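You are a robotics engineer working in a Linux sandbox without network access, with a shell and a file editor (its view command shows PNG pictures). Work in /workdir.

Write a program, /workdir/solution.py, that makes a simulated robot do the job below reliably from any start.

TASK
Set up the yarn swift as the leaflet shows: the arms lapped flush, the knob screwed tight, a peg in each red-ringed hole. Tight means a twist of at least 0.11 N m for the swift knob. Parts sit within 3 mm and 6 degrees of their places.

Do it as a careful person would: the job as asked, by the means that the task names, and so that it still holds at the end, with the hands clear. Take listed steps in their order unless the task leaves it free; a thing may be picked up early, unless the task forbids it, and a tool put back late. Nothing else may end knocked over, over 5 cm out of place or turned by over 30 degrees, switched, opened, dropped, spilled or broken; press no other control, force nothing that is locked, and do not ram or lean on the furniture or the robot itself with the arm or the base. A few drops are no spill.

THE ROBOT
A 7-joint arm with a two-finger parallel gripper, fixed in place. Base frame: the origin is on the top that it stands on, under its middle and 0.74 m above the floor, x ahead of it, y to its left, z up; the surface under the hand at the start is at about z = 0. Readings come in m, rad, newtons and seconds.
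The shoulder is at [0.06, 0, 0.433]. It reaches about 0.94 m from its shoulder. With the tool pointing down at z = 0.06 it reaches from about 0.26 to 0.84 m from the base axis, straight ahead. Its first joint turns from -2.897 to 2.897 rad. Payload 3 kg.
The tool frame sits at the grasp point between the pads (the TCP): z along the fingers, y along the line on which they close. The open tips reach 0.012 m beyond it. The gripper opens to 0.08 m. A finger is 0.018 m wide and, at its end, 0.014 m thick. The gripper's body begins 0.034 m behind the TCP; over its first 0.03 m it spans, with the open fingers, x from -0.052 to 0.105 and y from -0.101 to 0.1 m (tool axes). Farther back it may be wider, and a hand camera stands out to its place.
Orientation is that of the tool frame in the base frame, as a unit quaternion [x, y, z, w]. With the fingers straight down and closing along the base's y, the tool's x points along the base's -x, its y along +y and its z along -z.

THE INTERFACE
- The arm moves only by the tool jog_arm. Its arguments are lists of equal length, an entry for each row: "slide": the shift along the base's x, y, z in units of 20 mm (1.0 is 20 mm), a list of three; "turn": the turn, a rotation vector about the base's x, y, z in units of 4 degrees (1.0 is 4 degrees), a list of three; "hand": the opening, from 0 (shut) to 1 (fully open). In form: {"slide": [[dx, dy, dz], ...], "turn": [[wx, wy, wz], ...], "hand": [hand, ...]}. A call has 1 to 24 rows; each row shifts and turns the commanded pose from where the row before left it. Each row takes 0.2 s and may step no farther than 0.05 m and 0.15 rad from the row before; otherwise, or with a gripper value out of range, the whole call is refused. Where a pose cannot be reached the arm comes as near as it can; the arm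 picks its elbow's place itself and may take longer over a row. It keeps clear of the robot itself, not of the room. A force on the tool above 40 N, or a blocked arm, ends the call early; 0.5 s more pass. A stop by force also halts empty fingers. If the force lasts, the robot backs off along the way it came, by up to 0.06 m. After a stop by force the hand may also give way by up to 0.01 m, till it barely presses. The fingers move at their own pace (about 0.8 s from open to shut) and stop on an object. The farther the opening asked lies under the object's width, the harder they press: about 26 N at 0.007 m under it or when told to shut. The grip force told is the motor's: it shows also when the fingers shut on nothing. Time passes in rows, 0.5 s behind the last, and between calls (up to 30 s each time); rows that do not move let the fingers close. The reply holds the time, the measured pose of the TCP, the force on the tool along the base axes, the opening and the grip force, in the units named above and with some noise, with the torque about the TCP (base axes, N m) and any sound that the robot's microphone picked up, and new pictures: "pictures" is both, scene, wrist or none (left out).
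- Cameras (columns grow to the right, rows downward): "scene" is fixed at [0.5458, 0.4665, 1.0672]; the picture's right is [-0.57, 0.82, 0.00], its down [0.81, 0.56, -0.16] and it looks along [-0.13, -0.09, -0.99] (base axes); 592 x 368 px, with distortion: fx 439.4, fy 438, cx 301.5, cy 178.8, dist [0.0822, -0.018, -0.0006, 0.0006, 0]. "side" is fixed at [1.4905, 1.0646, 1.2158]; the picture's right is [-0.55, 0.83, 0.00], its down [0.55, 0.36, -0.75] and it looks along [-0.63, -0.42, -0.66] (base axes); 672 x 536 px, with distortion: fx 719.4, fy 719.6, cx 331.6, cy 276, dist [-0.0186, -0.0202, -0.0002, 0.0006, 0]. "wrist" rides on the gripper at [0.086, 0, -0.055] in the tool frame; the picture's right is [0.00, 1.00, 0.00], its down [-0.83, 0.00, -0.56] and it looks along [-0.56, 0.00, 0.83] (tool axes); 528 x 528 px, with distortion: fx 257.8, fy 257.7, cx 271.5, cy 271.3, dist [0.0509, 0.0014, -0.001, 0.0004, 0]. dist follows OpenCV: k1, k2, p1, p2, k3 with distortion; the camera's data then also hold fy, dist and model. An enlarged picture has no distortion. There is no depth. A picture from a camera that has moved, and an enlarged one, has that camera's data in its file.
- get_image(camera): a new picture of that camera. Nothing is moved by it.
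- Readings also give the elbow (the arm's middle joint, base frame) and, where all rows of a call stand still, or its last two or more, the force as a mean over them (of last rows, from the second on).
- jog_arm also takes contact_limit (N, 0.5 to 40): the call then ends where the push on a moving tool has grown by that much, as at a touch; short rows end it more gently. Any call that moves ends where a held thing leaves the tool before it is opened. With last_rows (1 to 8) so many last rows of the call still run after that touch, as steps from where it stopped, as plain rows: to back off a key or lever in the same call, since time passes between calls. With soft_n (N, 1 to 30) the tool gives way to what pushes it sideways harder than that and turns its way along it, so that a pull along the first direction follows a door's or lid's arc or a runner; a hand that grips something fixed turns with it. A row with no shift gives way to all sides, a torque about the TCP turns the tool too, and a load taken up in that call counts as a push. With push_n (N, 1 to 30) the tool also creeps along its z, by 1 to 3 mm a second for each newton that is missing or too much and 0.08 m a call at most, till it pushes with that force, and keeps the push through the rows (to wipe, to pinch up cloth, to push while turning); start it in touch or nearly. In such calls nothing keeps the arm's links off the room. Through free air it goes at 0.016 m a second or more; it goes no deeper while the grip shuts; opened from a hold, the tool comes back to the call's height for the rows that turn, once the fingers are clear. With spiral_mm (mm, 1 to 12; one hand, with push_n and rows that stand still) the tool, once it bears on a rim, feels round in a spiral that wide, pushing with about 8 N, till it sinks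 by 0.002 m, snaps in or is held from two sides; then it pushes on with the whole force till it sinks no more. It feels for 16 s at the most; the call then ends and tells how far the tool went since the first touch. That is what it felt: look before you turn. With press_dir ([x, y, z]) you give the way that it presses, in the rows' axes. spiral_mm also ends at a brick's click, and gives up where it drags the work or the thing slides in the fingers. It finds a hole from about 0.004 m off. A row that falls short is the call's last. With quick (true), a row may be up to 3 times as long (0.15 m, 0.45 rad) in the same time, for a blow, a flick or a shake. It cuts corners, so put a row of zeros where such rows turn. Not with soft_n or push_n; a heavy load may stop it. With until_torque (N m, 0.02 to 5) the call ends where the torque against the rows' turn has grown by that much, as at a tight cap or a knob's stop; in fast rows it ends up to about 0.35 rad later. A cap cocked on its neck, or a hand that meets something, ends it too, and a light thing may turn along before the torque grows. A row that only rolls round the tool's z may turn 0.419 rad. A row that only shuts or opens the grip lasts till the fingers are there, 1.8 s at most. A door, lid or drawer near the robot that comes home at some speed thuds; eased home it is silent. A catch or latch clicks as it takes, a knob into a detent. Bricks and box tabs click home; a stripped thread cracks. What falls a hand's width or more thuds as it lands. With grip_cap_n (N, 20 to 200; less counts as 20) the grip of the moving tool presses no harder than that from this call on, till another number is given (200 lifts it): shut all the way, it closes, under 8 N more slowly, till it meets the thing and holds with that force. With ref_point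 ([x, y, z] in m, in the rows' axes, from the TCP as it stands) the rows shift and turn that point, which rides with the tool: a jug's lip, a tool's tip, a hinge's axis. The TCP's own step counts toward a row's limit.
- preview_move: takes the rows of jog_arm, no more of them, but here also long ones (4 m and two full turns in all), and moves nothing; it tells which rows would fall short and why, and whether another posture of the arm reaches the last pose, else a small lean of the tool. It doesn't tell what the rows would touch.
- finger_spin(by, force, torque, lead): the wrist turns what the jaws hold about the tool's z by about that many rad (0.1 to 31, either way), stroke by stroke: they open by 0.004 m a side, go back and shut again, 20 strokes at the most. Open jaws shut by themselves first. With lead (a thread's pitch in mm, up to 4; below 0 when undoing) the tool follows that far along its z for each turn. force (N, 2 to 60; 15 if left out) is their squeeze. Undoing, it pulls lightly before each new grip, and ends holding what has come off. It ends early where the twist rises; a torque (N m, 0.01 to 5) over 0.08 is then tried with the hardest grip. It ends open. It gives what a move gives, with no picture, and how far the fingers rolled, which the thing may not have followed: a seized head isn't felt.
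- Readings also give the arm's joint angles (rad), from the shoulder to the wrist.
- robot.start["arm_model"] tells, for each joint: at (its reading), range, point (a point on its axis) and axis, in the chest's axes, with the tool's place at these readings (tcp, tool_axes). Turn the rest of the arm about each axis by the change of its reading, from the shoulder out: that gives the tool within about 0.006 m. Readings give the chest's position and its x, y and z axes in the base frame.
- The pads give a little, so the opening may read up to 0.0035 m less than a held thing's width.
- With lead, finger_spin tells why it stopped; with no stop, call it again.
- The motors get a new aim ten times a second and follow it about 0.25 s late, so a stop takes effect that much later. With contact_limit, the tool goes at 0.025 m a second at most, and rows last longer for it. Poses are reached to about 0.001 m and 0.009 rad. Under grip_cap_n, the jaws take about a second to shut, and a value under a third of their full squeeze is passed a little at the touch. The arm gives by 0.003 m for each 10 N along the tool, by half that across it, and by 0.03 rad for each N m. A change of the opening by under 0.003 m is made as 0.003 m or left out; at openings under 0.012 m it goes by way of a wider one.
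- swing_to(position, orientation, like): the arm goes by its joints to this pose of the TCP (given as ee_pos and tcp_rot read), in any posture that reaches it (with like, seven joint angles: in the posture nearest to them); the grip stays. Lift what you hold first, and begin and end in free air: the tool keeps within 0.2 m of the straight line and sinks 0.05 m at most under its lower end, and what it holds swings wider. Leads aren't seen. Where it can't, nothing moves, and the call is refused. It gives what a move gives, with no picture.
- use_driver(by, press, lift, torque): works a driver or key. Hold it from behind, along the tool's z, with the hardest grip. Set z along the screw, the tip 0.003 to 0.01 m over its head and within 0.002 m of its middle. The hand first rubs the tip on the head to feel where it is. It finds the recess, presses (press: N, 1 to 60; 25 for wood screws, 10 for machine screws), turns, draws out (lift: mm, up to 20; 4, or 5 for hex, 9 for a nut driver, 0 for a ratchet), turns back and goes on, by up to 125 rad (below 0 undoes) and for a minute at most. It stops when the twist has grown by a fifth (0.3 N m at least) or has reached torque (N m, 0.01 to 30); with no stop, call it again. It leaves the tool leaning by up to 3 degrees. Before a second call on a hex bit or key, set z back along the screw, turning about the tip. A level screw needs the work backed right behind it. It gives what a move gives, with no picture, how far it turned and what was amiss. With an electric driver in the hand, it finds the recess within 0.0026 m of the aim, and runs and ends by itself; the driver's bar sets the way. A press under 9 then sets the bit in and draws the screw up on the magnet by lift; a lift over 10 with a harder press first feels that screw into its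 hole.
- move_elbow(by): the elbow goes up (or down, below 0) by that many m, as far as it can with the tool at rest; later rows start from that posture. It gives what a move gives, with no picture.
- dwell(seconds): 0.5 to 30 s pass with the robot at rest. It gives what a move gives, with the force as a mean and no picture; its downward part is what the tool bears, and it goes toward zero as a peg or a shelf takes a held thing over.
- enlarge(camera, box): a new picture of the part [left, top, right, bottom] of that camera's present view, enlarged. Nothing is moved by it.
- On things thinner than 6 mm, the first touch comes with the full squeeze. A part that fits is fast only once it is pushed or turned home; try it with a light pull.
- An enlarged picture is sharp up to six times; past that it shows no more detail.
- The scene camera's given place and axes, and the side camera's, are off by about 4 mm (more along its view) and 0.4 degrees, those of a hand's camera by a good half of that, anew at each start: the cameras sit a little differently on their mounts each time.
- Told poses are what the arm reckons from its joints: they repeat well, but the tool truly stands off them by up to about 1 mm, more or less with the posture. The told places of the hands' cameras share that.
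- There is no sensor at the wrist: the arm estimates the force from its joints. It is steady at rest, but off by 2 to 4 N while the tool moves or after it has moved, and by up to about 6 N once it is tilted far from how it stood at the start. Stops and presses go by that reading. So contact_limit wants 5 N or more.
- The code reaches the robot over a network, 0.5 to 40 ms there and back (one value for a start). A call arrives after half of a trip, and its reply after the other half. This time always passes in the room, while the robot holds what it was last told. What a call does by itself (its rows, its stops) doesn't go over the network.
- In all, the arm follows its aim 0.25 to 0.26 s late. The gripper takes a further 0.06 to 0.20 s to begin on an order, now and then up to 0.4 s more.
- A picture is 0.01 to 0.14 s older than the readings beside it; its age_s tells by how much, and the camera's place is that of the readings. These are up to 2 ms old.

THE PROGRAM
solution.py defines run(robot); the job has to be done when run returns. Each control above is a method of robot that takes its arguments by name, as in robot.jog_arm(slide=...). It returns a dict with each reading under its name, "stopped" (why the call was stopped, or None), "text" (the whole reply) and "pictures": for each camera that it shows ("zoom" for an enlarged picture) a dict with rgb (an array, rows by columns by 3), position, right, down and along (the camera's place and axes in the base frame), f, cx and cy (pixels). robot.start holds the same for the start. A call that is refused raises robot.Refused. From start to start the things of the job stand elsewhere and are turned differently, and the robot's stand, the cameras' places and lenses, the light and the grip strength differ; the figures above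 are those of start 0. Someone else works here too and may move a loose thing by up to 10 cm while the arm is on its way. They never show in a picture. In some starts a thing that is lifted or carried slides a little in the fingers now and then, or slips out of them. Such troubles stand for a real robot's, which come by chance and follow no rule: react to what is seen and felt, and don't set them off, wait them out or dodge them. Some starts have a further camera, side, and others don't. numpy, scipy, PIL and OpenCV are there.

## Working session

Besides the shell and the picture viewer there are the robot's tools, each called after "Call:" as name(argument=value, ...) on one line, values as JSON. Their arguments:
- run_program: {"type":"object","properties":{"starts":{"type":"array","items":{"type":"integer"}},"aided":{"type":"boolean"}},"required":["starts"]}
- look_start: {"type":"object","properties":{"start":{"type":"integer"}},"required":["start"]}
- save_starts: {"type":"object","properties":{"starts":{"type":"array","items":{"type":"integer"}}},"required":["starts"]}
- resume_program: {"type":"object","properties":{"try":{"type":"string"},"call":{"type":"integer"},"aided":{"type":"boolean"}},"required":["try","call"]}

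Start 0 reads:
t: 0.0
ee_pos: [0.1833, 0.4106, 0.3222]
tcp_rot: [-0.001, 1.0, -0.001, 0.0]
wrist_force: [0.0, 0.0, 0.0]
torque: [0.0, 0.0, 0.0]
opening: 0.0799
finger_force: 0.0
joint angles: [1.257, -0.187, 0.023, 2.594, 0.007, 0.737, 1.272]
elbow: [0.065, 0.0222, 0.7588]
chest position: [0.0001, 0.0001, 0.4331]
chest axes: [[1.0, 0.0004, 0.0], [-0.0004, 1.0, 0.0], [0.0, 0.0, 1.0]]
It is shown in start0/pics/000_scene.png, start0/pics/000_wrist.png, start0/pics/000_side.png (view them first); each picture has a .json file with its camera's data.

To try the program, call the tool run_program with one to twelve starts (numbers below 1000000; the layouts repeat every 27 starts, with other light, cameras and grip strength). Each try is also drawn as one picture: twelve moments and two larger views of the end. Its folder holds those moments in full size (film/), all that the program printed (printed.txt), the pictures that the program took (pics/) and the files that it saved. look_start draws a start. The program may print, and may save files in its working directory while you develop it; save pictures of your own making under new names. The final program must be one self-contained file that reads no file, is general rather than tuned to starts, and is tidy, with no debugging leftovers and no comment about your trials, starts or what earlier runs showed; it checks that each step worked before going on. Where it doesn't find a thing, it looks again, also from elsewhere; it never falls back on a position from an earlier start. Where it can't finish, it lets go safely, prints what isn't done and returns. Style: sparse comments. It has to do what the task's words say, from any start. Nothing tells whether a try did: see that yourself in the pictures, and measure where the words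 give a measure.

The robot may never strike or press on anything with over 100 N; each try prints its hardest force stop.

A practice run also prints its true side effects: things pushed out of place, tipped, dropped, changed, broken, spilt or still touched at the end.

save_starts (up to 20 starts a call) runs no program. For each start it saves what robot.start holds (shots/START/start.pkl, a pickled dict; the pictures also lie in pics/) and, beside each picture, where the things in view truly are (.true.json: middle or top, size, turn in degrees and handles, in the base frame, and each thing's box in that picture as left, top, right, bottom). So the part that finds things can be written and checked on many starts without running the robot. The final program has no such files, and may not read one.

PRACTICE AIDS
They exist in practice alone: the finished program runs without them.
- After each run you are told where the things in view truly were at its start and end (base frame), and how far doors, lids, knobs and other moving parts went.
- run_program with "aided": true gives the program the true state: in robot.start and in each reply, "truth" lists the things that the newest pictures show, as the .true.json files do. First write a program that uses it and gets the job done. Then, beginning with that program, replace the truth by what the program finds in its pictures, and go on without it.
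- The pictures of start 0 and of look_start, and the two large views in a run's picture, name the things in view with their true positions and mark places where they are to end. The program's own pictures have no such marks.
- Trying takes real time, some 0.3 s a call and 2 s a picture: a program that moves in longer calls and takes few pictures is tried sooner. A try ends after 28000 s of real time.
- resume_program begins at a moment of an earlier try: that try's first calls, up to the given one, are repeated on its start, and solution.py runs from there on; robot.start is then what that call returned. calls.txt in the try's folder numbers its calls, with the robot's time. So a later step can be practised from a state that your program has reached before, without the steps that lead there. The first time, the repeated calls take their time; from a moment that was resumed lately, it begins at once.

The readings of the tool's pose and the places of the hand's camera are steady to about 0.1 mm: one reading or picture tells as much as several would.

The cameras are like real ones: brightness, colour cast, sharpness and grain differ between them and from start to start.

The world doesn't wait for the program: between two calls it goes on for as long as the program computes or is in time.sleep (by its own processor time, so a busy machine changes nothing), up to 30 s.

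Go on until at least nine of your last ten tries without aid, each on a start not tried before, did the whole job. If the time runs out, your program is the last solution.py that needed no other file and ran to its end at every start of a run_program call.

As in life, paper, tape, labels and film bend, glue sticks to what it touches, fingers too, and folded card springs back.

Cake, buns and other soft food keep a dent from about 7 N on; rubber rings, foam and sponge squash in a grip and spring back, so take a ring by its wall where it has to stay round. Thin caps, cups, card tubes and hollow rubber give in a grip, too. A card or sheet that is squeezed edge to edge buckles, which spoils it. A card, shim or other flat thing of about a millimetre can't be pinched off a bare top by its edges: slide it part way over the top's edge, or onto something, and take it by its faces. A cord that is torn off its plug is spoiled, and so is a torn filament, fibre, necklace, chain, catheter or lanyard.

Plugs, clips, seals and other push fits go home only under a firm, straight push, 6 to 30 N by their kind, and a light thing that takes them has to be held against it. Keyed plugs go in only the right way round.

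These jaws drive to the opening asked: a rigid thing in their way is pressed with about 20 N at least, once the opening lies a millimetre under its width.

```bash
cd /workdir; ls -laR . | head -50; cat start0/pics/*.json; python3 -c "import cv2, scipy, numpy; print(cv2.__version__, scipy.__version__, numpy.__version__)"; nproc; free -g
```

```text
.:
total 16
drwxr-xr-x  4 agent agent 4096 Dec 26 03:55 .
drwxr-xr-x 22 root  root  4096 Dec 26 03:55 ..
drwxr-xr-x  2 agent agent 4096 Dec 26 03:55 pics
drwxr-xr-x  3 agent agent 4096 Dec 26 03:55 start0

./pics:
total 8
drwxr-xr-x 2 agent agent 4096 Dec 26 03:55 .
drwxr-xr-x 4 agent agent 4096 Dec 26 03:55 ..

./start0:
total 12
drwxr-xr-x 3 agent agent 4096 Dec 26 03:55 .
drwxr-xr-x 4 agent agent 4096 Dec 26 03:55 ..
drwxr-xr-x 2 agent agent 4096 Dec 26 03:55 pics

./start0/pics:
total 1156
drwxr-xr-x 2 agent agent   4096 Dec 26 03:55 .
drwxr-xr-x 3 agent agent   4096 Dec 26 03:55 ..
-rw-r--r-- 1 agent agent    276 Jan  1  1970 000_scene.json
-rw-r--r-- 1 agent agent 315339 Jan  1  1970 000_scene.png
-rw-r--r-- 1 agent agent    276 Jan  1  1970 000_side.json
-rw-r--r-- 1 agent agent 515283 Jan  1  1970 000_side.png
-rw-r--r-- 1 agent agent    274 Jan  1  1970 000_wrist.json
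-rw-r--r-- 1 agent agent 327713 Jan  1  1970 000_wrist.png
{"position": [0.5458, 0.4665, 1.0672], "right": [-0.5705, 0.8213, 0.0], "down": [0.8113, 0.5636, -0.1556], "along": [-0.1278, -0.0888, -0.9878], "f": 439.4, "cx": 301.5, "cy": 178.8, "fy": 438.0, "dist": [0.0822, -0.018, -0.0006, 0.0006, 0], "model": "radial", "age_s": 0.115}{"position": [1.4905, 1.0646, 1.2158], "right": [-0.5519, 0.8339, 0.0], "down": [0.5487, 0.3632, -0.753], "along": [-0.6279, -0.4156, -0.658], "f": 719.4, "cx": 331.6, "cy": 276.0, "fy": 719.6, "dist": [-0.0186, -0.0202, -0.0002, 0.0006, 0], "model": "radial", "age_s": 0.132}{"position": [0.0969, 0.4106, 0.3776], "right": [-0.0023, 1.0, -0.0025], "down": [0.8269, 0.0033, 0.5623], "along": [0.5623, -0.0008, -0.8269], "f": 257.8, "cx": 271.5, "cy": 271.3, "fy": 257.7, "dist": [0.0509, 0.0014, -0.001, 0.0004, 0], "model": "radial", "age_s": 0.134}4.12.0 1.16.1 2.3.5
2
               total        used        free      shared  buff/cache   available
Mem:               3           0           3           0           0           3
Swap:              0           0           0
```

View /workdir/start0/pics/000_scene.png

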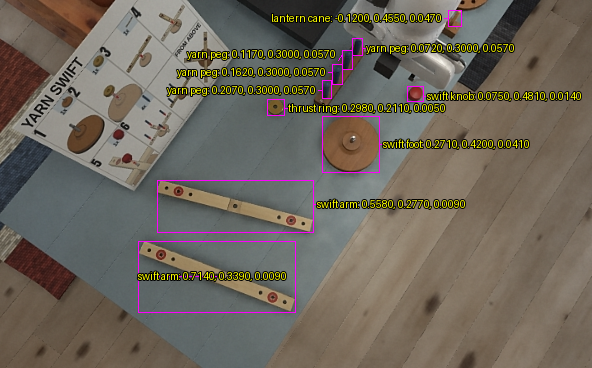

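View /workdir/start0/pics/000_wrist.png

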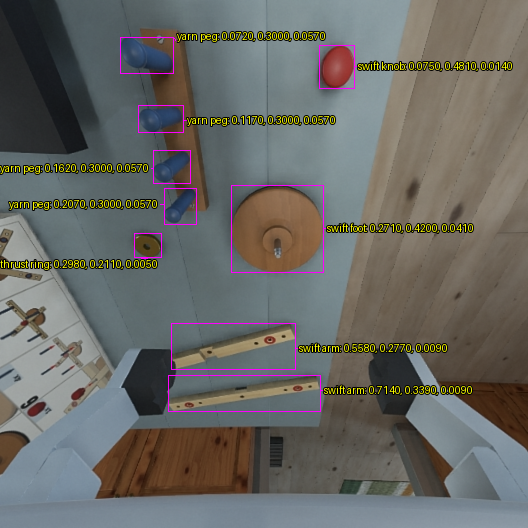

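View /workdir/start0/pics/000_side.png

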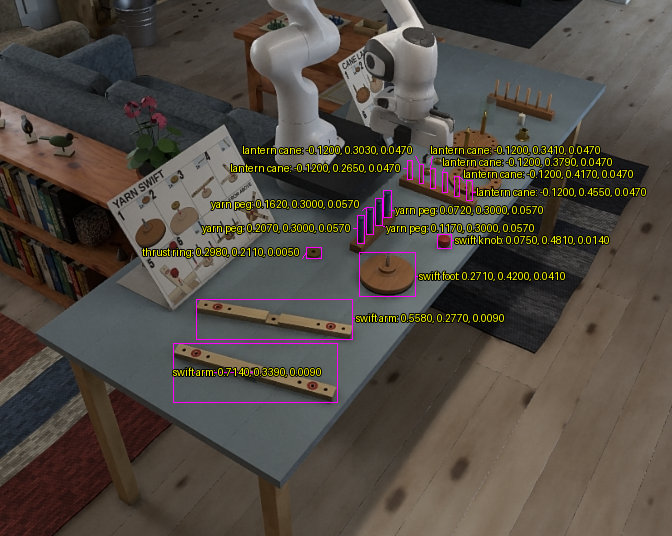

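Call:
save_starts(starts=[0,1,2,3,4,5,6,7,8,9,10,11,12,13,14,15,16,17,18,19])

```text
shots/0: start.pkl, pics/000_scene.true.json, pics/000_wrist.true.json, pics/000_side.true.json
shots/1: start.pkl, pics/000_scene.true.json, pics/000_wrist.true.json, pics/000_side.true.json
shots/2: start.pkl, pics/000_scene.true.json, pics/000_wrist.true.json, pics/000_side.true.json
shots/3: start.pkl, pics/000_scene.true.json, pics/000_wrist.true.json, pics/000_side.true.json
shots/4: start.pkl, pics/000_scene.true.json, pics/000_wrist.true.json, pics/000_side.true.json
shots/5: start.pkl, 
shots/6: start.pkl, pics/000_scene.true.json, pics/000_wrist.true.json, pics/000_side.true.json
start 7: the simulator could not run this start; take another
shots/8: start.pkl, pics/000_scene.true.json, pics/000_wrist.true.json, pics/000_side.true.json
shots/9: start.pkl, 
shots/10: start.pkl, 
shots/11: start.pkl, pics/000_scene.true.json, pics/000_wrist.true.json, pics/000_side.true.json
shots/12: start.pkl, pics/000_scene.true.json, pics/000_wrist.true.json, pics/000_side.true.json
shots/13: start.pkl, pics/000_scene.true.json, pics/000_wrist.true.json, pics/000_side.true.json
shots/14: start.pkl, pics/000_scene.true.json, pics/000_wrist.true.json, pics/000_side.true.json
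shots/15: start.pkl, pics/000_scene.true.json, pics/000_wrist.true.json, pics/000_side.true.json
shots/16: start.pkl, pics/000_scene.true.json, pics/000_wrist.true.json, pics/000_side.true.json
shots/17: start.pkl, 
shots/18: start.pkl, pics/000_scene.true.json, pics/000_wrist.true.json, pics/000_side.true.json
shots/19: start.pkl, pics/000_scene.true.json, pics/000_wrist.true.json, pics/000_side.true.json
```

Call:
save_starts(starts=[20,21,22,23,24,25,26,27,28,29,30,31,32,33,34,35,36,37,38,39])

```text
shots/20: start.pkl, pics/000_scene.true.json, pics/000_wrist.true.json, pics/000_side.true.json
shots/21: start.pkl, pics/000_scene.true.json, pics/000_wrist.true.json, pics/000_side.true.json
shots/22: start.pkl, pics/000_scene.true.json, pics/000_wrist.true.json, pics/000_side.true.json
shots/23: start.pkl, pics/000_scene.true.json, pics/000_wrist.true.json, pics/000_side.true.json
shots/24: start.pkl, pics/000_scene.true.json, pics/000_wrist.true.json, pics/000_side.true.json
shots/25: start.pkl, pics/000_scene.true.json, pics/000_wrist.true.json, pics/000_side.true.json
shots/26: start.pkl, pics/000_scene.true.json, pics/000_wrist.true.json, pics/000_side.true.json
shots/27: start.pkl, pics/000_scene.true.json, pics/000_wrist.true.json, pics/000_side.true.json
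shots/28: start.pkl, pics/000_scene.true.json, pics/000_wrist.true.json, pics/000_side.true.json
shots/29: start.pkl, pics/000_scene.true.json, pics/000_wrist.true.json, pics/000_side.true.json
shots/30: start.pkl, pics/000_scene.true.json, pics/000_wrist.true.json, pics/000_side.true.json
shots/31: start.pkl, pics/000_scene.true.json, pics/000_wrist.true.json, pics/000_side.true.json
shots/32: start.pkl, 
shots/33: start.pkl, pics/000_scene.true.json, pics/000_wrist.true.json, pics/000_side.true.json
shots/34: start.pkl, pics/000_scene.true.json, pics/000_wrist.true.json, pics/000_side.true.json
shots/35: start.pkl, pics/000_scene.true.json, pics/000_wrist.true.json, pics/000_side.true.json
shots/36: start.pkl, 
shots/37: start.pkl, 
shots/38: start.pkl, pics/000_scene.true.json, pics/000_wrist.true.json, pics/000_side.true.json
shots/39: start.pkl, pics/000_scene.true.json, pics/000_wrist.true.json, pics/000_side.true.json
```

```bash
cd /workdir; ls shots/5 shots/5/* shots/0/pics; cat shots/0/pics/000_scene.true.json; echo; python3 -c "
import pickle
s=pickle.load(open('shots/0/start.pkl','rb'))
for k,v in s.items():
    if k=='pictures':
        for c,p in v.items(): print(c,{a:(b if a!='rgb' else b.shape) for a,b in p.items()})
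    else: print(k,v)
s=pickle.load(open('shots/5/start.pkl','rb'))
for k,v in s.items():
    if k=='pictures':
        for c,p in v.items(): print(c,{a:(b if a!='rgb' else b.shape) for a,b in p.items()})
    else: print(k,v)
"
```

```text
shots/5/start.pkl

shots/0/pics:
000_scene.json
000_scene.png
000_scene.true.json
000_side.json
000_side.png
000_side.true.json
000_wrist.json
000_wrist.png
000_wrist.true.json

shots/5:
pics
start.pkl

shots/5/pics:
000_scene.json
000_scene.png
000_side.json
000_side.png
000_wrist.json
000_wrist.png
{"time_s": 0.0, "things": [{"name": "swift foot", "centre": [0.271, 0.42, 0.041], "size": [0.14, 0.14, 0.082], "yaw": -177.0, "tilt": 0, "foot_top_z": [0.0, 0.082], "box": [322, 116, 379, 172]}, {"name": "thrust ring", "centre": [0.298, 0.211, 0.005], "size": [0.04, 0.04, 0.009], "yaw": 130.0, "tilt": 0, "foot_top_z": [0.0, 0.009], "box": [267, 99, 284, 115]}, {"name": "swift arm", "centre": [0.558, 0.277, 0.009], "size": [0.38, 0.03, 0.018], "yaw": 110.0, "tilt": 0, "foot_top_z": [0.0, 0.018], "box": [157, 180, 313, 232]}, {"name": "swift arm", "centre": [0.714, 0.339, 0.009], "size": [0.38, 0.03, 0.018], "yaw": -76.0, "tilt": 180, "foot_top_z": [0.0, 0.018], "box": [138, 241, 295, 312]}, {"name": "yarn peg", "centre": [0.207, 0.3, 0.057], "size": [0.018, 0.018, 0.096], "yaw": -180.0, "tilt": 0, "foot_top_z": [0.009, 0.105], "box": [322, 80, 331, 98]}, {"name": "yarn peg", "centre": [0.162, 0.3, 0.057], "size": [0.018, 0.018, 0.096], "yaw": -180.0, "tilt": 0, "foot_top_z": [0.009, 0.105], "box": [332, 64, 342, 84]}, {"name": "yarn peg", "centre": [0.117, 0.3, 0.057], "size": [0.018, 0.018, 0.096], "yaw": -180.0, "tilt": 0, "foot_top_z": [0.009, 0.105], "box": [342, 50, 352, 69]}, {"name": "yarn peg", "centre": [0.072, 0.3, 0.057], "size":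 [0.018, 0.018, 0.096], "yaw": -180.0, "tilt": 0, "foot_top_z": [0.009, 0.105], "box": [352, 38, 362, 55]}, {"name": "swift knob", "centre": [0.075, 0.481, 0.014], "size": [0.034, 0.034, 0.027], "yaw": 54.0, "tilt": 0, "foot_top_z": [0.0, 0.027], "box": [407, 86, 423, 101]}, {"name": "lantern cane", "centre": [-0.12, 0.417, 0.047], "size": [0.009, 0.009, 0.082], "yaw": -180.0, "tilt": 0, "foot_top_z": [0.006, 0.088]}, {"name": "lantern cane", "centre": [-0.12, 0.379, 0.047], "size": [0.009, 0.009, 0.082], "yaw": -180.0, "tilt": 0, "foot_top_z": [0.006, 0.088]}, {"name": "lantern cane", "centre": [-0.12, 0.455, 0.047], "size": [0.009, 0.009, 0.082], "yaw": -180.0, "tilt": 0, "foot_top_z": [0.006, 0.088], "box": [448, 10, 461, 26]}, {"name": "lantern cane", "centre": [-0.12, 0.341, 0.047], "size": [0.009, 0.009, 0.082], "yaw": -180.0, "tilt": 0, "foot_top_z": [0.006, 0.088]}, {"name": "lantern cane", "centre": [-0.12, 0.303, 0.047], "size": [0.009, 0.009, 0.082], "yaw": -180.0, "tilt": 0, "foot_top_z": [0.006, 0.088]}, {"name": "lantern cane", "centre": [-0.12, 0.265, 0.047], "size": [0.009, 0.009, 0.082], "yaw": -180.0, "tilt": 0, "foot_top_z": [0.006, 0.088]}]}
stopped None
text t: 0.0
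ee_pos: [0.1833, 0.4106, 0.3222]
tcp_rot: [-0.001, 1.0, -0.001, 0.0]
wrist_force: [0.0, 0.0, 0.0]
torque: [0.0, 0.0, 0.0]
opening: 0.0799
finger_force: 0.0
joint angles: [1.257, -0.187, 0.023, 2.594, 0.007, 0.737, 1.272]
elbow: [0.065, 0.0222, 0.7588]
chest position: [0.0001, 0.0001, 0.4331]
chest axes: [[1.0, 0.0004, 0.0], [-0.0004, 1.0, 0.0], [0.0, 0.0, 1.0]]
t 0.0
ee_pos [0.1833, 0.4106, 0.3222]
tcp_rot [-0.001, 1.0, -0.001, 0.0]
wrist_force [0.0, 0.0, 0.0]
torque [0.0, 0.0, 0.0]
opening 0.0799
finger_force 0.0
joint angles [1.257, -0.187, 0.023, 2.594, 0.007, 0.737, 1.272]
elbow [0.065, 0.0222, 0.7588]
chest position [0.0001, 0.0001, 0.4331]
chest axes [[1.0, 0.0004, 0.0], [-0.0004, 1.0, 0.0], [0.0, 0.0, 1.0]]
scene {'position': array([0.5458, 0.4665, 1.0672]), 'right': array([-0.5705,  0.8213,  0.    ]), 'down': array([ 0.8113,  0.5636, -0.1556]), 'along': array([-0.1278, -0.0888, -0.9878]), 'f': 439.4, 'cx': 301.5, 'cy': 178.8, 'fy': 438.0, 'dist': array([ 0.0822, -0.018 , -0.0006,  0.0006,  0.    ]), 'model': 'radial', 'age_s': 0.115, 'rgb': (368, 592, 3)}
wrist {'position': array([0.0969, 0.4106, 0.3776]), 'right': array([-0.0023,  1.    , -0.0025]), 'down': array([0.8269, 0.0033, 0.5623]), 'along': array([ 5.623e-01, -8.000e-04, -8.269e-01]), 'f': 257.8, 'cx': 271.5, 'cy': 271.3, 'fy': 257.7, 'dist': array([ 0.0509,  0.0014, -0.001 ,  0.0004,  0.    ]), 'model': 'radial', 'age_s': 0.134, 'rgb': (528, 528, 3)}
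side {'position': array([1.4905, 1.0646, 1.2158]), 'right': array([-0.5519,  0.8339,  0.    ]), 'down': array([ 0.5487,  0.3632, -0.753 ]), 'along': array([-0.6279, -0.4156, -0.658 ]), 'f': 719.4, 'cx': 331.6, 'cy': 276.0, 'fy': 719.6, 'dist': array([-0.0186, -0.0202, -0.0002,  0.0006,  0.    ]), 'model': 'radial', 'age_s': 0.132, 'rgb': (536, 672, 3)}
arm_model {'at': [1.25716, -0.18745, 0.02182, 2.59391, 0.00611, 0.73635, 1.27252], 'range': [[-2.86234, 2.86234], [-1.72788, 1.72788], [-2.86234, 2.86234], [0.10472, 3.03687], [-2.86234, 2.86234], [-0.57596, 3.12414], [-3.64774, 2.07694]], 'point': [[0.06, 0.0, 0.0], [0.06, 0.0, 0.0], [0.0418, -0.056, 0.3105], [0.0651, 0.0216, 0.3259], [0.1578, 0.3266, 0.0963], [0.1578, 0.3266, 0.0963], [0.1835, 0.4106, -0.0108]], 'axis': [[0.0, 0.0, 1.0], [-0.9512, 0.3085, 0.0], [-0.0575, -0.1772, 0.9825], [-0.9576, 0.288, -0.0041], [0.196, 0.6413, -0.7418], [-0.9563, 0.2924, 0.0001], [-0.0005, -0.0013, -1.0]], 'slides': [False, False, False, False, False, False, False], 'tcp': [0.1834, 0.4104, -0.1108], 'tool_axes': [[-1.0, -0.0016, 0.0005], [-0.0016, 1.0, -0.0013], [-0.0005, -0.0013, -1.0]]}
stopped None
text t: 0.0
ee_pos: [0.5356, 0.1251, 0.3456]
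tcp_rot: [0.0, 1.0, 0.0, 0.0]
wrist_force: [0.0, 0.0, 0.0]
torque: [0.0, 0.0, 0.0]
opening: 0.08
finger_force: 0.0
joint angles: [0.243, -0.051, 0.014, 2.368, 0.002, 0.826, 0.257]
elbow: [0.1239, 0.017, 0.7529]
chest position: [-0.0001, -0.0, 0.4331]
chest axes: [[1.0, 0.0, 0.0], [0.0, 1.0, 0.0], [0.0, 0.0, 1.0]]
t 0.0
ee_pos [0.5356, 0.1251, 0.3456]
tcp_rot [0.0, 1.0, 0.0, 0.0]
wrist_force [0.0, 0.0, 0.0]
torque [0.0, 0.0, 0.0]
opening 0.08
finger_force 0.0
joint angles [0.243, -0.051, 0.014, 2.368, 0.002, 0.826, 0.257]
elbow [0.1239, 0.017, 0.7529]
chest position [-0.0001, -0.0, 0.4331]
chest axes [[1.0, 0.0, 0.0], [0.0, 1.0, 0.0], [0.0, 0.0, 1.0]]
scene {'position': array([0.3521, 0.7614, 1.1004]), 'right': array([-0.9865, -0.1637,  0.    ]), 'down': array([-0.1527,  0.9197, -0.3617]), 'along': array([ 0.0592, -0.3568, -0.9323]), 'f': 490.1, 'cx': 301.5, 'cy': 178.8, 'fy': 488.7, 'dist': array([ 0.0822, -0.018 , -0.0006,  0.0006,  0.    ]), 'model': 'radial', 'age_s': 0.074, 'rgb': (368, 592, 3)}
wrist {'position': array([0.45  , 0.1257, 0.4008]), 'right': array([ 4.e-04,  1.e+00, -4.e-04]), 'down': array([ 8.264e-01, -1.000e-04,  5.631e-01]), 'along': array([ 5.631e-01, -5.000e-04, -8.264e-01]), 'f': 257.8, 'cx': 271.5, 'cy': 271.3, 'fy': 257.7, 'dist': array([ 0.0509,  0.0014, -0.001 ,  0.0004,  0.    ]), 'model': 'radial', 'age_s': 0.071, 'rgb': (528, 528, 3)}
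side {'position': array([1.1152, 0.6183, 0.8405]), 'right': array([-0.3533,  0.9355,  0.    ]), 'down': array([ 0.69  ,  0.2606, -0.6752]), 'along': array([-0.6317, -0.2386, -0.7376]), 'f': 520.9, 'cx': 331.6, 'cy': 276.0, 'fy': 521.1, 'dist': array([-0.0186, -0.0202, -0.0002,  0.0006,  0.    ]), 'model': 'radial', 'age_s': 0.081, 'rgb': (536, 672, 3)}
arm_model {'at': [0.24278, -0.05096, 0.01414, 2.36841, 0.00087, 0.82467, 0.25709], 'range': [[-2.86234, 2.86234], [-1.72788, 1.72788], [-2.86234, 2.86234], [0.10472, 3.03687], [-2.86234, 2.86234], [-0.57596, 3.12414], [-3.64774, 2.07694]], 'point': [[0.06, 0.0, 0.0], [0.06, 0.0, 0.0], [0.0444, -0.0039, 0.3156], [0.124, 0.0171, 0.3198], [0.4509, 0.1028, 0.1196], [0.4509, 0.1028, 0.1196], [0.536, 0.1251, 0.0126]], 'axis': [[0.0, 0.0, 1.0], [-0.2405, 0.9707, 0.0], [-0.0495, -0.0123, 0.9987], [-0.2541, 0.9672, -0.0007], [0.71, 0.1861, -0.6791], [-0.2535, 0.9673, 0.0], [-0.0005, -0.0002, -1.0]], 'slides': [False, False, False, False, False, False, False], 'tcp': [0.5359, 0.1251, -0.0874], 'tool_axes': [[-1.0, 0.0008, 0.0005], [0.0008, 1.0, -0.0002], [-0.0005, -0.0002, -1.0]]}
```

```bash
cd /workdir; mkdir -p dev view; cat > dev/montage.py <<'E'
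import pickle,sys,os,cv2,numpy as np
def sheet(ids,cam,cols,name,scale=1):
    ims=[]
    for i in ids:
        f=f'shots/{i}/start.pkl'
        if not os.path.exists(f): continue
        s=pickle.load(open(f,'rb'))
        if cam not in s: continue
        im=s[cam]['rgb'][:,:,::-1].copy()
        if scale!=1: im=cv2.resize(im,None,fx=scale,fy=scale,interpolation=cv2.INTER_AREA)
        cv2.putText(im,str(i),(5,25),0,0.9,(0,255,255),2)
        ims.append(im)
    while len(ims)%cols: ims.append(np.zeros_like(ims[0]))
    cv2.imwrite(name,np.vstack([np.hstack(ims[k:k+cols]) for k in range(0,len(ims),cols)]))
s=pickle.load(open('shots/0/start.pkl','rb')); print(s.keys())
E
python3 dev/montage.py; python3 - <<'E'
import pickle,os,json
for i in range(40):
    f=f'/workdir/shots/{i}/start.pkl'
    if not os.path.exists(f): continue
    s=pickle.load(open(f,'rb'))
    p=s['pictures']
    print(i,s['ee_pos'],s['tcp_rot'],[ (c,p[c]['rgb'].shape[:2],round(p[c]['f'])) for c in p], p['scene']['position'])
E
```

```text
dict_keys(['stopped', 'text', 't', 'ee_pos', 'tcp_rot', 'wrist_force', 'torque', 'opening', 'finger_force', 'joint angles', 'elbow', 'chest position', 'chest axes', 'pictures', 'arm_model'])
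0 [0.1833, 0.4106, 0.3222] [-0.001, 1.0, -0.001, 0.0] [('scene', (368, 592), 439), ('wrist', (528, 528), 258), ('side', (536, 672), 719)] [0.5458 0.4665 1.0672]
1 [0.4206, -0.2414, 0.3501] [-0.001, 1.0, 0.0, 0.0] [('scene', (368, 592), 404), ('wrist', (528, 528), 258), ('side', (536, 672), 719)] [0.8085 0.0477 1.0328]
2 [0.4866, 0.0747, 0.3023] [-0.001, 1.0, 0.0, 0.0] [('scene', (368, 592), 320), ('wrist', (528, 528), 258), ('side', (536, 672), 595)] [ 0.5764 -0.2827  1.1417]
3 [0.4851, -0.0173, 0.2632] [0.0, 1.0, 0.0, 0.0] [('scene', (368, 592), 389), ('wrist', (528, 528), 258), ('side', (536, 672), 719)] [ 0.8376 -0.044   1.0252]
4 [0.1762, 0.4523, 0.2893] [0.0, 1.0, 0.0, 0.0] [('scene', (368, 592), 438), ('wrist', (528, 528), 258), ('side', (536, 672), 719)] [0.6209 0.6464 1.0597]
5 [0.5356, 0.1251, 0.3456] [0.0, 1.0, 0.0, 0.0] [('scene', (368, 592), 490), ('wrist', (528, 528), 258), ('side', (536, 672), 521)] [0.3521 0.7614 1.1004]
6 [0.4244, 0.1358, 0.3078] [0.002, 1.0, 0.0, -0.001] [('scene', (368, 592), 481), ('wrist', (528, 528), 258), ('side', (536, 672), 574)] [0.879  0.1506 1.0937]
8 [0.4851, 0.0112, 0.2575] [0.0, 1.0, 0.0, 0.0] [('scene', (368, 592), 412), ('wrist', (528, 528), 258), ('side', (536, 672), 719)] [ 0.5351 -0.4869  1.1117]
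9 [0.3593, 0.3264, 0.3259] [0.0, 1.0, 0.0, 0.0] [('scene', (368, 592), 358), ('wrist', (528, 528), 258), ('side', (536, 672), 592)] [0.4946 0.0218 1.116 ]
10 [0.0302, 0.4334, 0.3473] [0.002, 1.0, -0.002, -0.001] [('scene', (368, 592), 496), ('wrist', (528, 528), 258), ('side', (536, 672), 694)] [0.6468 0.4667 1.077 ]
11 [0.3292, -0.3358, 0.3444] [0.0, 1.0, 0.0, 0.0] [('scene', (368, 592), 369), ('wrist', (528, 528), 258), ('side', (536, 672), 562)] [0.4716 0.1521 1.1209]
12 [0.3423, 0.3533, 0.2979] [0.0, 1.0, 0.0, 0.0] [('scene', (368, 592), 499), ('wrist', (528, 528), 258), ('side', (536, 672), 556)] [ 0.92   -0.1395  1.3646]
13 [0.1309, -0.4851, 0.3179] [0.001, 1.0, 0.0, 0.0] [('scene', (368, 592), 489), ('wrist', (528, 528), 258), ('side', (536, 672), 604)] [ 0.6679 -0.3886  1.1012]
14 [0.3175, 0.3675, 0.2662] [0.0, 1.0, 0.001, 0.001] [('scene', (368, 592), 421), ('wrist', (528, 528), 258), ('side', (536, 672), 719)] [0.5912 0.5942 1.0129]
15 [0.0207, 0.3882, 0.3129] [-0.001, 1.0, 0.0, 0.001] [('scene', (368, 592), 499), ('wrist', (528, 528), 258), ('side', (536, 672), 598)] [0.4669 0.4911 1.1441]
16 [0.4707, 0.0339, 0.3399] [0.0, 1.0, 0.0, 0.001] [('scene', (368, 592), 384), ('wrist', (528, 528), 258), ('side', (536, 672), 719)] [ 0.4961 -0.2561  1.0988]
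17 [0.4217, -0.2398, 0.3204] [0.0, 1.0, 0.0, 0.0] [('scene', (368, 592), 424), ('wrist', (528, 528), 258), ('side', (536, 672), 546)] [0.6512 0.0651 1.1073]
18 [0.391, 0.2869, 0.2672] [0.001, 1.0, 0.0, -0.001] [('scene', (368, 592), 392), ('wrist', (528, 528), 258), ('side', (536, 672), 719)] [0.7303 0.6039 1.0637]
19 [0.3816, 0.3004, 0.2979] [0.001, 1.0, 0.001, 0.0] [('scene', (368, 592), 496), ('wrist', (528, 528), 258), ('side', (536, 672), 677)] [0.8373 0.1404 1.0451]
20 [0.4793, 0.0295, 0.2935] [0.0, 1.0, 0.0, -0.001] [('scene', (368, 592), 444), ('wrist', (528, 528), 258), ('side', (536, 672), 719)] [0.5295 0.3505 1.1611]
21 [0.4682, 0.1546, 0.3528] [0.002, 1.0, 0.0, 0.001] [('scene', (368, 592), 346), ('wrist', (528, 528), 258), ('side', (536, 672), 701)] [ 0.5157 -0.3891  1.0667]
22 [0.5058, 0.2403, 0.3122] [-0.001, 1.0, 0.0, 0.001] [('scene', (368, 592), 499), ('wrist', (528, 528), 258), ('side', (536, 672), 708)] [0.4039 0.4008 1.0976]
23 [0.4267, 0.2306, 0.3509] [0.0, 1.0, 0.0, -0.001] [('scene', (368, 592), 393), ('wrist', (528, 528), 258), ('side', (536, 672), 533)] [0.5228 0.5628 1.0518]
24 [0.4851, -0.0029, 0.3512] [0.0, 1.0, 0.0, 0.0] [('scene', (368, 592), 499), ('wrist', (528, 528), 258), ('side', (536, 672), 719)] [ 0.4078 -0.5478  1.0605]
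25 [0.4873, 0.2753, 0.3017] [-0.001, 1.0, 0.0, 0.0] [('scene', (368, 592), 457), ('wrist', (528, 528), 258), ('side', (536, 672), 706)] [ 0.6927 -0.0548  1.0966]
26 [0.0367, 0.5325, 0.3127] [0.001, 1.0, 0.001, 0.0] [('scene', (368, 592), 426), ('wrist', (528, 528), 258), ('side', (536, 672), 610)] [0.6045 0.4848 1.0491]
27 [0.4731, 0.1076, 0.2712] [-0.001, 1.0, 0.0, 0.0] [('scene', (368, 592), 366), ('wrist', (528, 528), 258), ('side', (536, 672), 719)] [0.2308 0.5394 1.0462]
28 [0.2828, 0.2976, 0.2514] [0.0, 1.0, 0.0, 0.0] [('scene', (368, 592), 439), ('wrist', (528, 528), 258), ('side', (536, 672), 508)] [0.4241 0.1876 1.0575]
29 [0.4219, -0.3249, 0.277] [0.0, 1.0, 0.0, 0.0] [('scene', (368, 592), 429), ('wrist', (528, 528), 258), ('side', (536, 672), 594)] [0.7812 0.0437 1.1445]
30 [0.3808, 0.3524, 0.346] [-0.001, 1.0, -0.001, 0.0] [('scene', (368, 592), 399), ('wrist', (528, 528), 258), ('side', (536, 672), 580)] [ 0.5836 -0.2835  1.0428]
31 [0.4554, 0.1676, 0.3298] [0.0, 1.0, 0.0, 0.0] [('scene', (368, 592), 470), ('wrist', (528, 528), 258), ('side', (536, 672), 515)] [0.2892 0.6605 1.0532]
32 [0.3544, 0.3446, 0.3343] [0.002, 1.0, 0.0, -0.001] [('scene', (368, 592), 499), ('wrist', (528, 528), 258), ('side', (536, 672), 711)] [0.659  0.7914 1.4377]
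33 [0.4847, 0.0064, 0.3354] [0.0, 1.0, 0.0, -0.001] [('scene', (368, 592), 484), ('wrist', (528, 528), 258), ('side', (536, 672), 613)] [ 0.99   -0.0238  1.0766]
34 [0.1118, 0.4284, 0.2663] [0.0, 1.0, 0.0, 0.0] [('scene', (368, 592), 418), ('wrist', (528, 528), 258), ('side', (536, 672), 551)] [0.4563 0.5748 1.148 ]
35 [0.1091, -0.4962, 0.2795] [0.0, 1.0, 0.0, 0.0] [('scene', (368, 592), 446), ('wrist', (528, 528), 258), ('side', (536, 672), 605)] [ 0.4834 -0.3298  1.1358]
36 [0.4765, 0.1652, 0.3001] [0.0, 1.0, 0.0, 0.0] [('scene', (368, 592), 457), ('wrist', (528, 528), 258), ('side', (536, 672), 719)] [ 0.7935 -0.0101  1.0592]
37 [0.2983, 0.3996, 0.2583] [0.0, 1.0, 0.0, 0.0] [('scene', (368, 592), 499), ('wrist', (528, 528), 258), ('side', (536, 672), 681)] [0.7367 0.3057 1.1013]
38 [0.4852, 0.2798, 0.2662] [0.001, 1.0, 0.0, 0.0] [('scene', (368, 592), 433), ('wrist', (528, 528), 258), ('side', (536, 672), 529)] [ 0.5968 -0.3681  1.0848]
39 [0.3926, -0.2529, 0.2916] [0.0, 1.0, 0.0, 0.0] [('scene', (368, 592), 471), ('wrist', (528, 528), 258), ('side', (536, 672), 719)] [ 0.856  -0.2365  1.0527]
```

```bash
cd /workdir; cat > dev/montage.py <<'E'
import pickle,sys,os,cv2,numpy as np
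def sheet(ids,cam,cols,name,scale=1):
    ims=[]
    for i in ids:
        f=f'shots/{i}/start.pkl'
        if not os.path.exists(f): continue
        s=pickle.load(open(f,'rb'))['pictures']
        if cam not in s: continue
        im=s[cam]['rgb'][:,:,::-1].copy()
        if scale!=1: im=cv2.resize(im,None,fx=scale,fy=scale,interpolation=cv2.INTER_AREA)
        cv2.putText(im,str(i),(5,25),0,0.9,(0,255,255),2)
        ims.append(im)
    while len(ims)%cols: ims.append(np.zeros_like(ims[0]))
    cv2.imwrite(name,np.vstack([np.hstack(ims[k:k+cols]) for k in range(0,len(ims),cols)]))
if __name__=='__main__':
    sheet(range(1,14),'scene',3,'view/sc1.png')
    sheet(range(14,26),'scene',3,'view/sc2.png')
    sheet(range(1,14),'wrist',4,'view/w1.png',0.9)
E
python3 dev/montage.py
```

```text
(no output)
```

View /workdir/view/sc1.png

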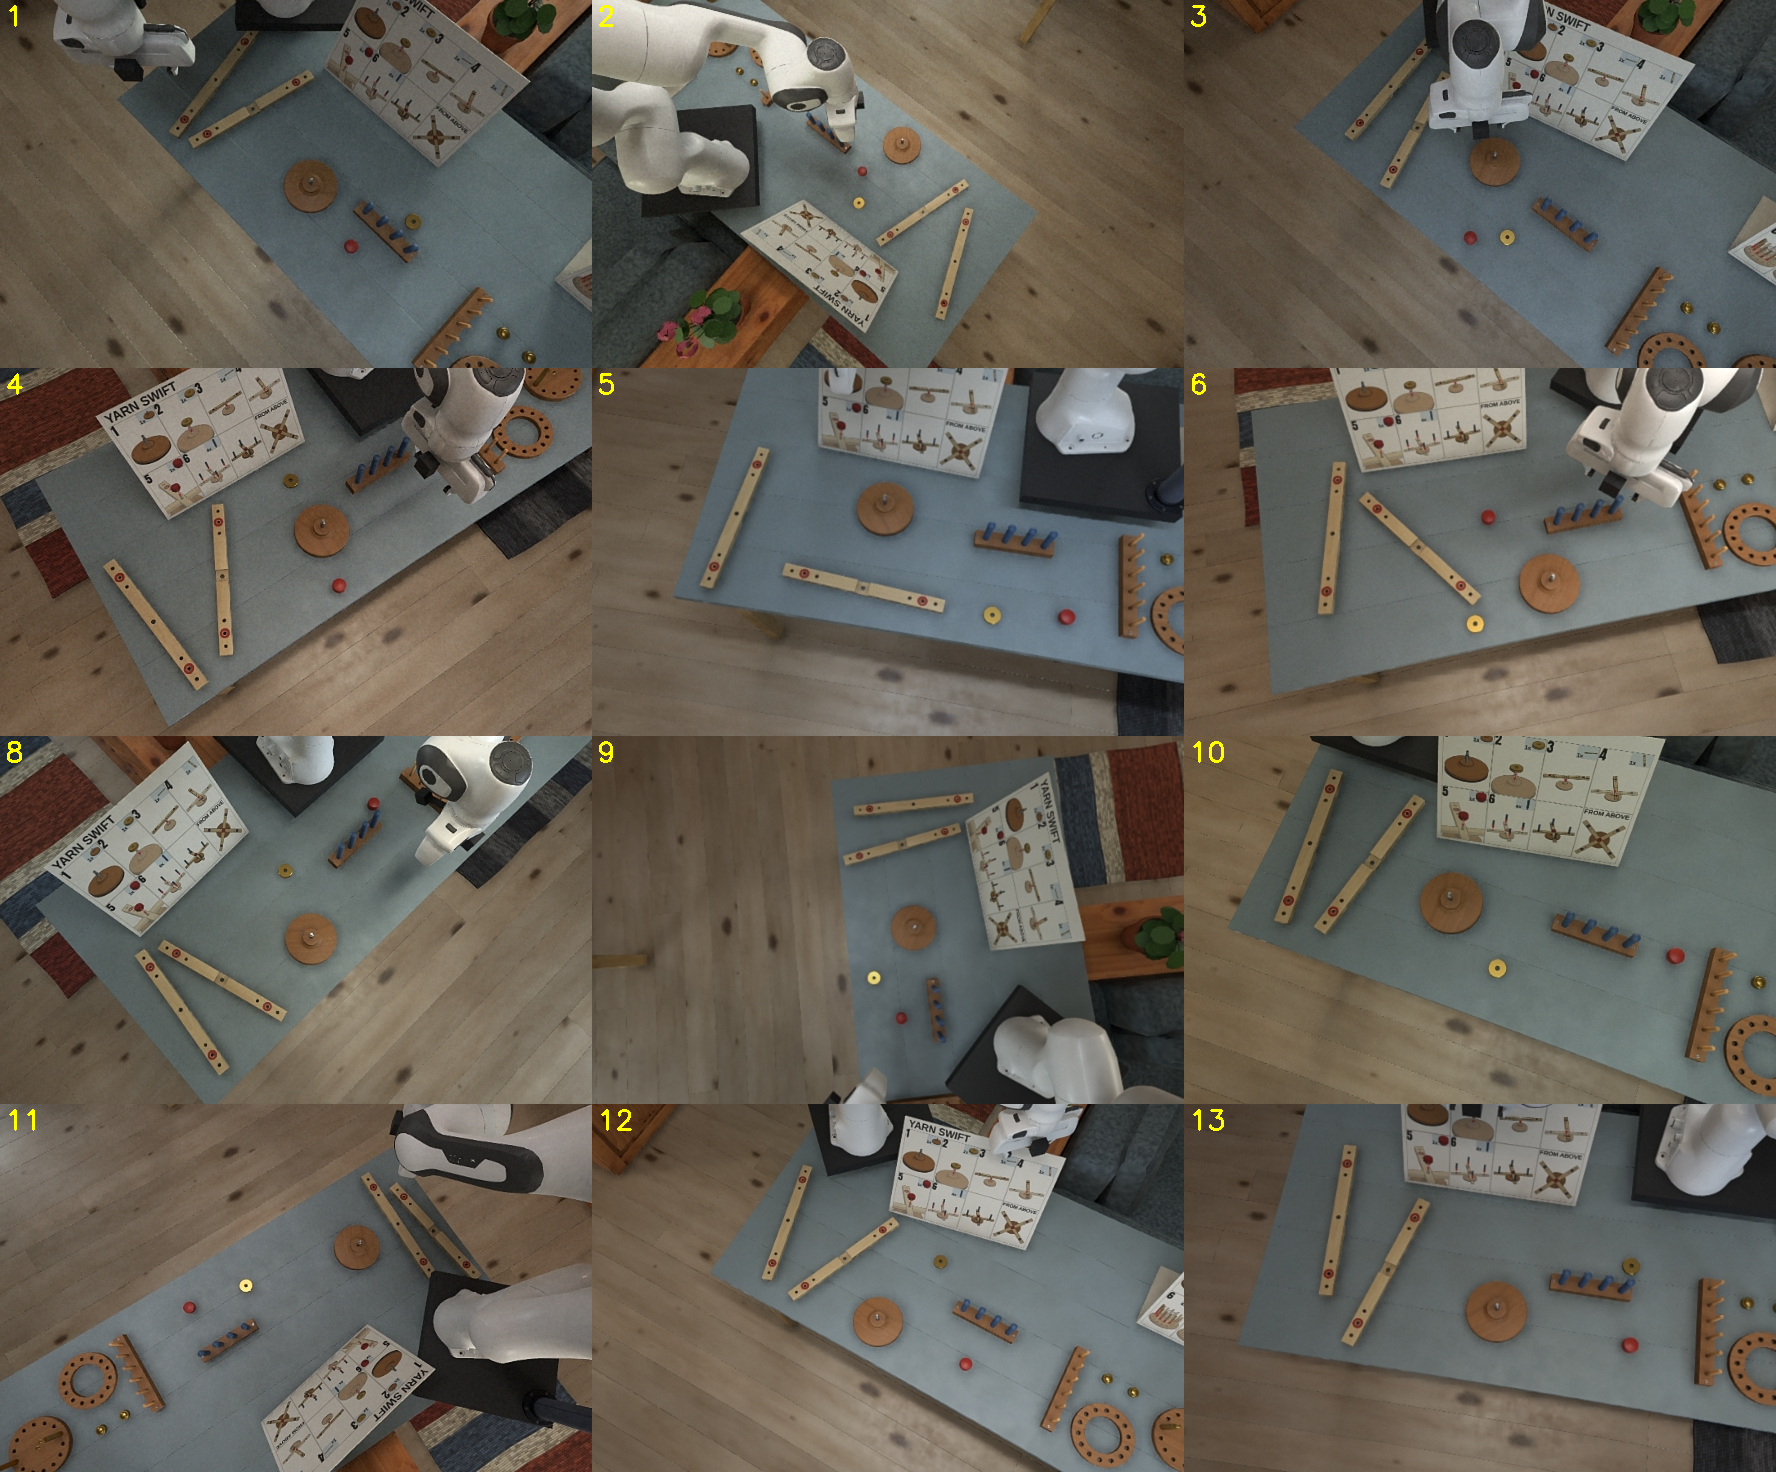

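View /workdir/view/sc2.png

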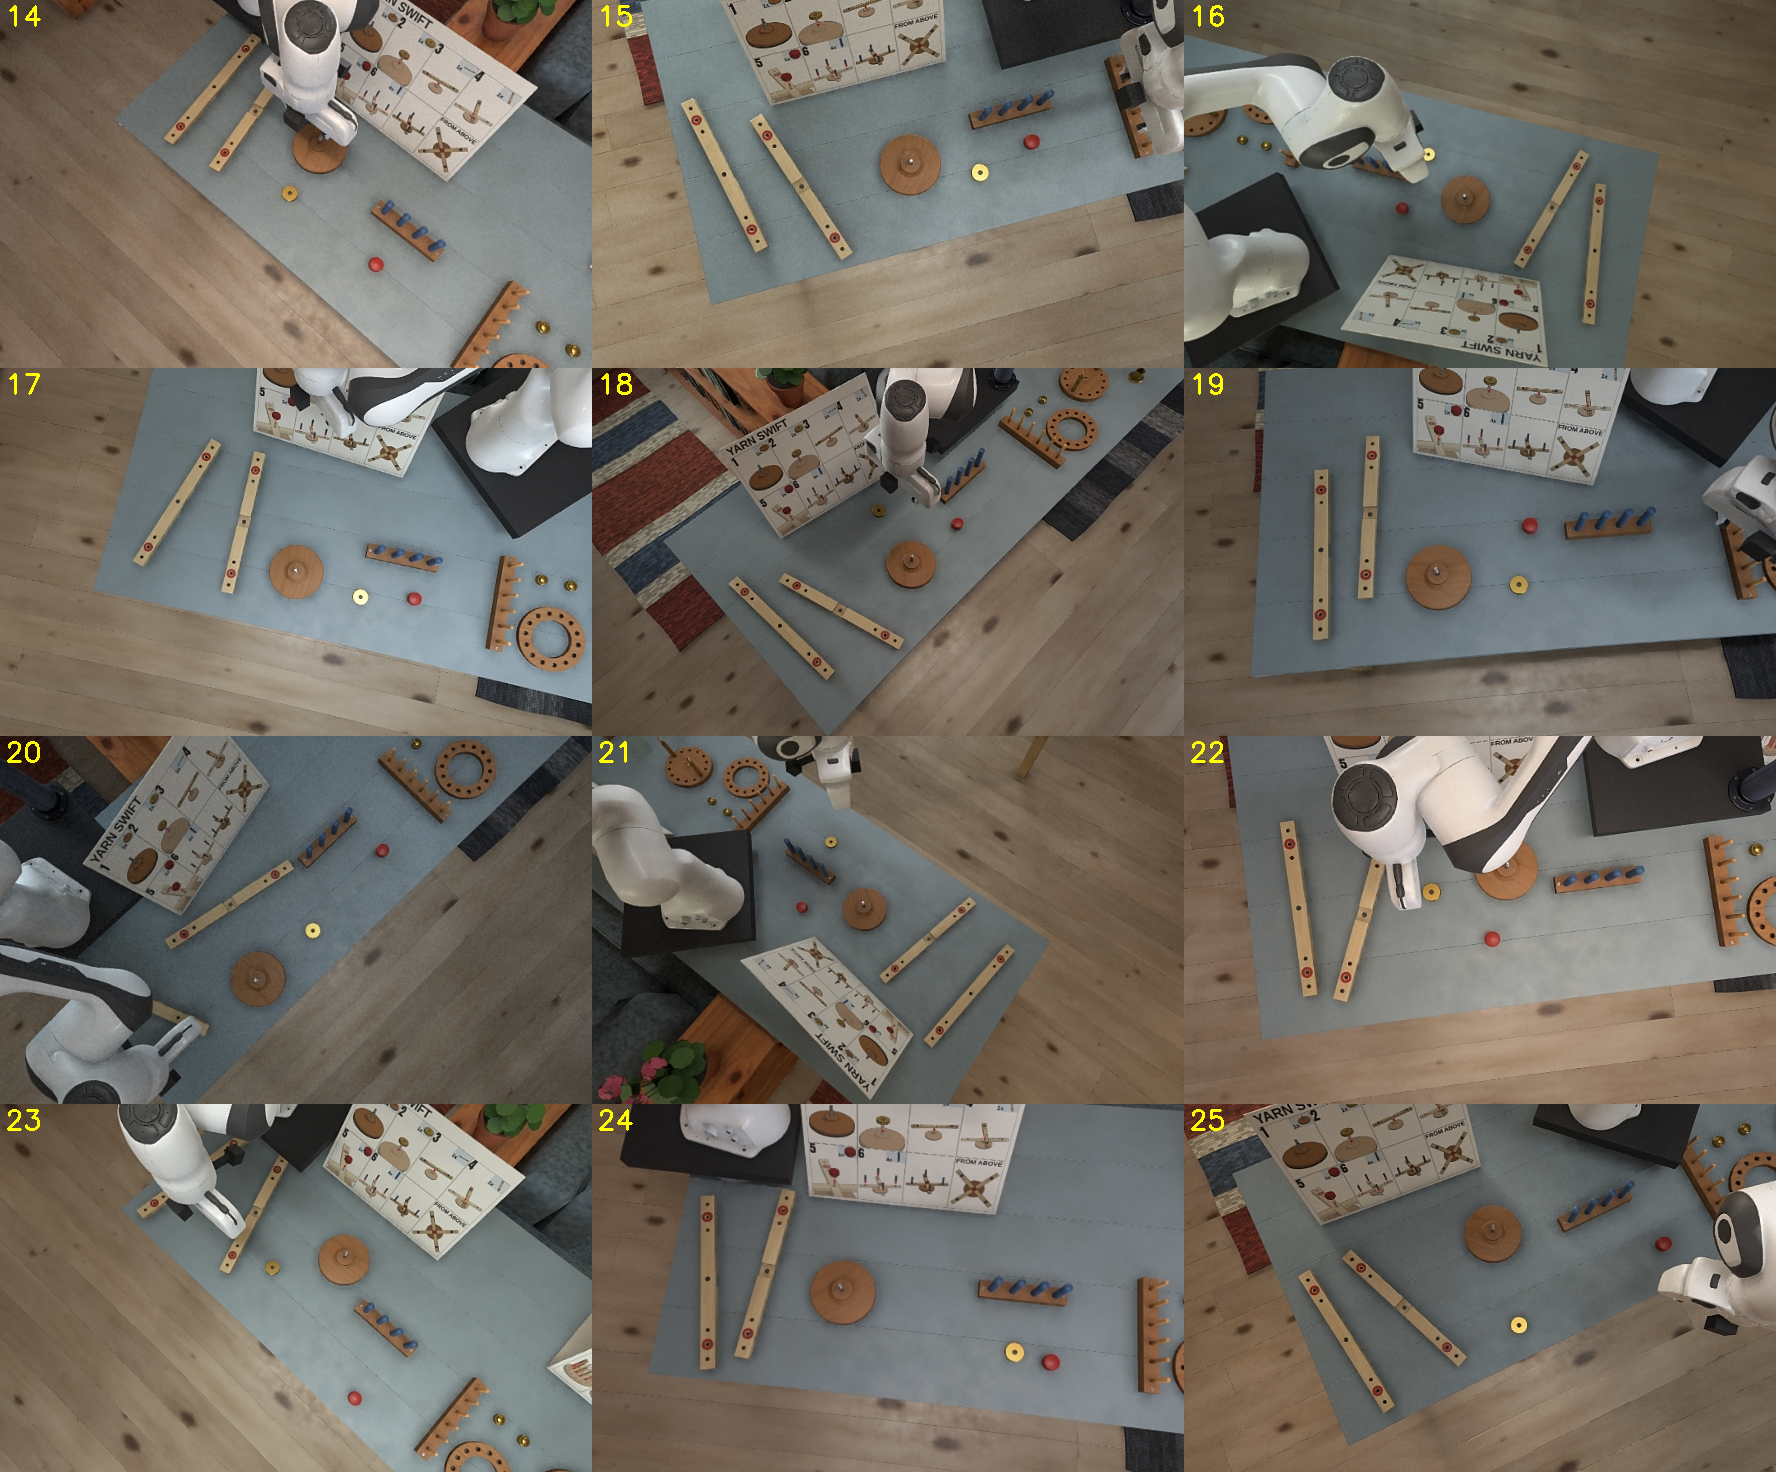

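```bash
cd /workdir; python3 - <<'E'
import pickle,os,json,numpy as np
for i in range(40):
    th={}
    for c in ['scene','side','wrist']:
        f=f'/workdir/shots/{i}/pics/000_{c}.true.json'
        if os.path.exists(f):
            for t in json.load(open(f))['things']:
                th[(t['name'],tuple(t['centre']))]=t
    if not th: continue
    s=''
    for (n,c),t in th.items():
        if 'lantern' in n: continue
        if n=='yarn peg':
            s+=f' p({c[0]:.2f},{c[1]:.2f})'
        elif n=='swift arm':
            s+=f' A({c[0]:.2f},{c[1]:.2f} r{np.hypot(c[0],c[1]):.2f} y{t["yaw"]:.0f} t{t["tilt"]})'
        else: s+=f' {n.split()[1]}({c[0]:.2f},{c[1]:.2f},{c[2]:.3f} r{np.hypot(c[0],c[1]):.2f} t{t["tilt"]})'
    print(i,s, set(tuple(t['size']) for t in th.values()) if i<3 else '')
E
cat > solution.py <<'E'
import numpy as np, cv2
def run(robot):
    r = robot.enlarge(camera='side', box=[95,120,285,310])
    print(r['text']); print({k:v for k,v in r['pictures']['zoom'].items() if k!='rgb'}, r['pictures']['zoom']['rgb'].shape)
    r = robot.enlarge(camera='scene', box=[0,0,240,200])
    print({k:v for k,v in r['pictures']['zoom'].items() if k!='rgb'}, r['pictures']['zoom']['rgb'].shape)
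    r = robot.enlarge(camera='wrist', box=[220,180,340,300])
    print({k:v for k,v in r['pictures']['zoom'].items() if k!='rgb'}, r['pictures']['zoom']['rgb'].shape)
    r = robot.enlarge(camera='side', box=[165,280,365,420])
    r = robot.enlarge(camera='side', box=[290,170,470,310])
    print([m for m in dir(robot) if not m.startswith('_')])
E
```

```text
0  foot(0.27,0.42,0.041 r0.50 t0) ring(0.30,0.21,0.005 r0.37 t0) A(0.56,0.28 r0.62 y110 t0) A(0.71,0.34 r0.79 y-76 t180) p(0.21,0.30) p(0.16,0.30) p(0.12,0.30) p(0.07,0.30) knob(0.07,0.48,0.014 r0.49 t0) {(0.38, 0.03, 0.018), (0.018, 0.018, 0.096), (0.04, 0.04, 0.009), (0.14, 0.14, 0.082), (0.034, 0.034, 0.027), (0.009, 0.009, 0.082)}
1  foot(0.56,0.07,0.041 r0.57 t0) ring(0.65,0.33,0.005 r0.73 t0) A(0.35,-0.09 r0.36 y123 t0) A(0.27,-0.19 r0.33 y147 t180) p(0.63,0.21) p(0.66,0.24) p(0.69,0.27) p(0.73,0.30) knob(0.72,0.17,0.014 r0.74 t0) {(0.38, 0.03, 0.018), (0.018, 0.018, 0.096), (0.04, 0.04, 0.009), (0.14, 0.14, 0.082), (0.034, 0.034, 0.027)}
2  foot(0.65,0.04,0.041 r0.65 t0) ring(0.47,-0.15,0.005 r0.49 t0) A(0.69,-0.21 r0.72 y28 t0) A(0.78,-0.39 r0.87 y-114 t180) p(0.43,0.07) p(0.40,0.10) p(0.37,0.13) p(0.33,0.16) knob(0.49,-0.04,0.014 r0.49 t0) {(0.38, 0.03, 0.018), (0.018, 0.018, 0.096), (0.04, 0.04, 0.009), (0.14, 0.14, 0.082), (0.034, 0.034, 0.027), (0.009, 0.009, 0.082)}Traceback (most recent call last):
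  File "<stdin>", line 17, in <module>
IndexError: list index out of range
```

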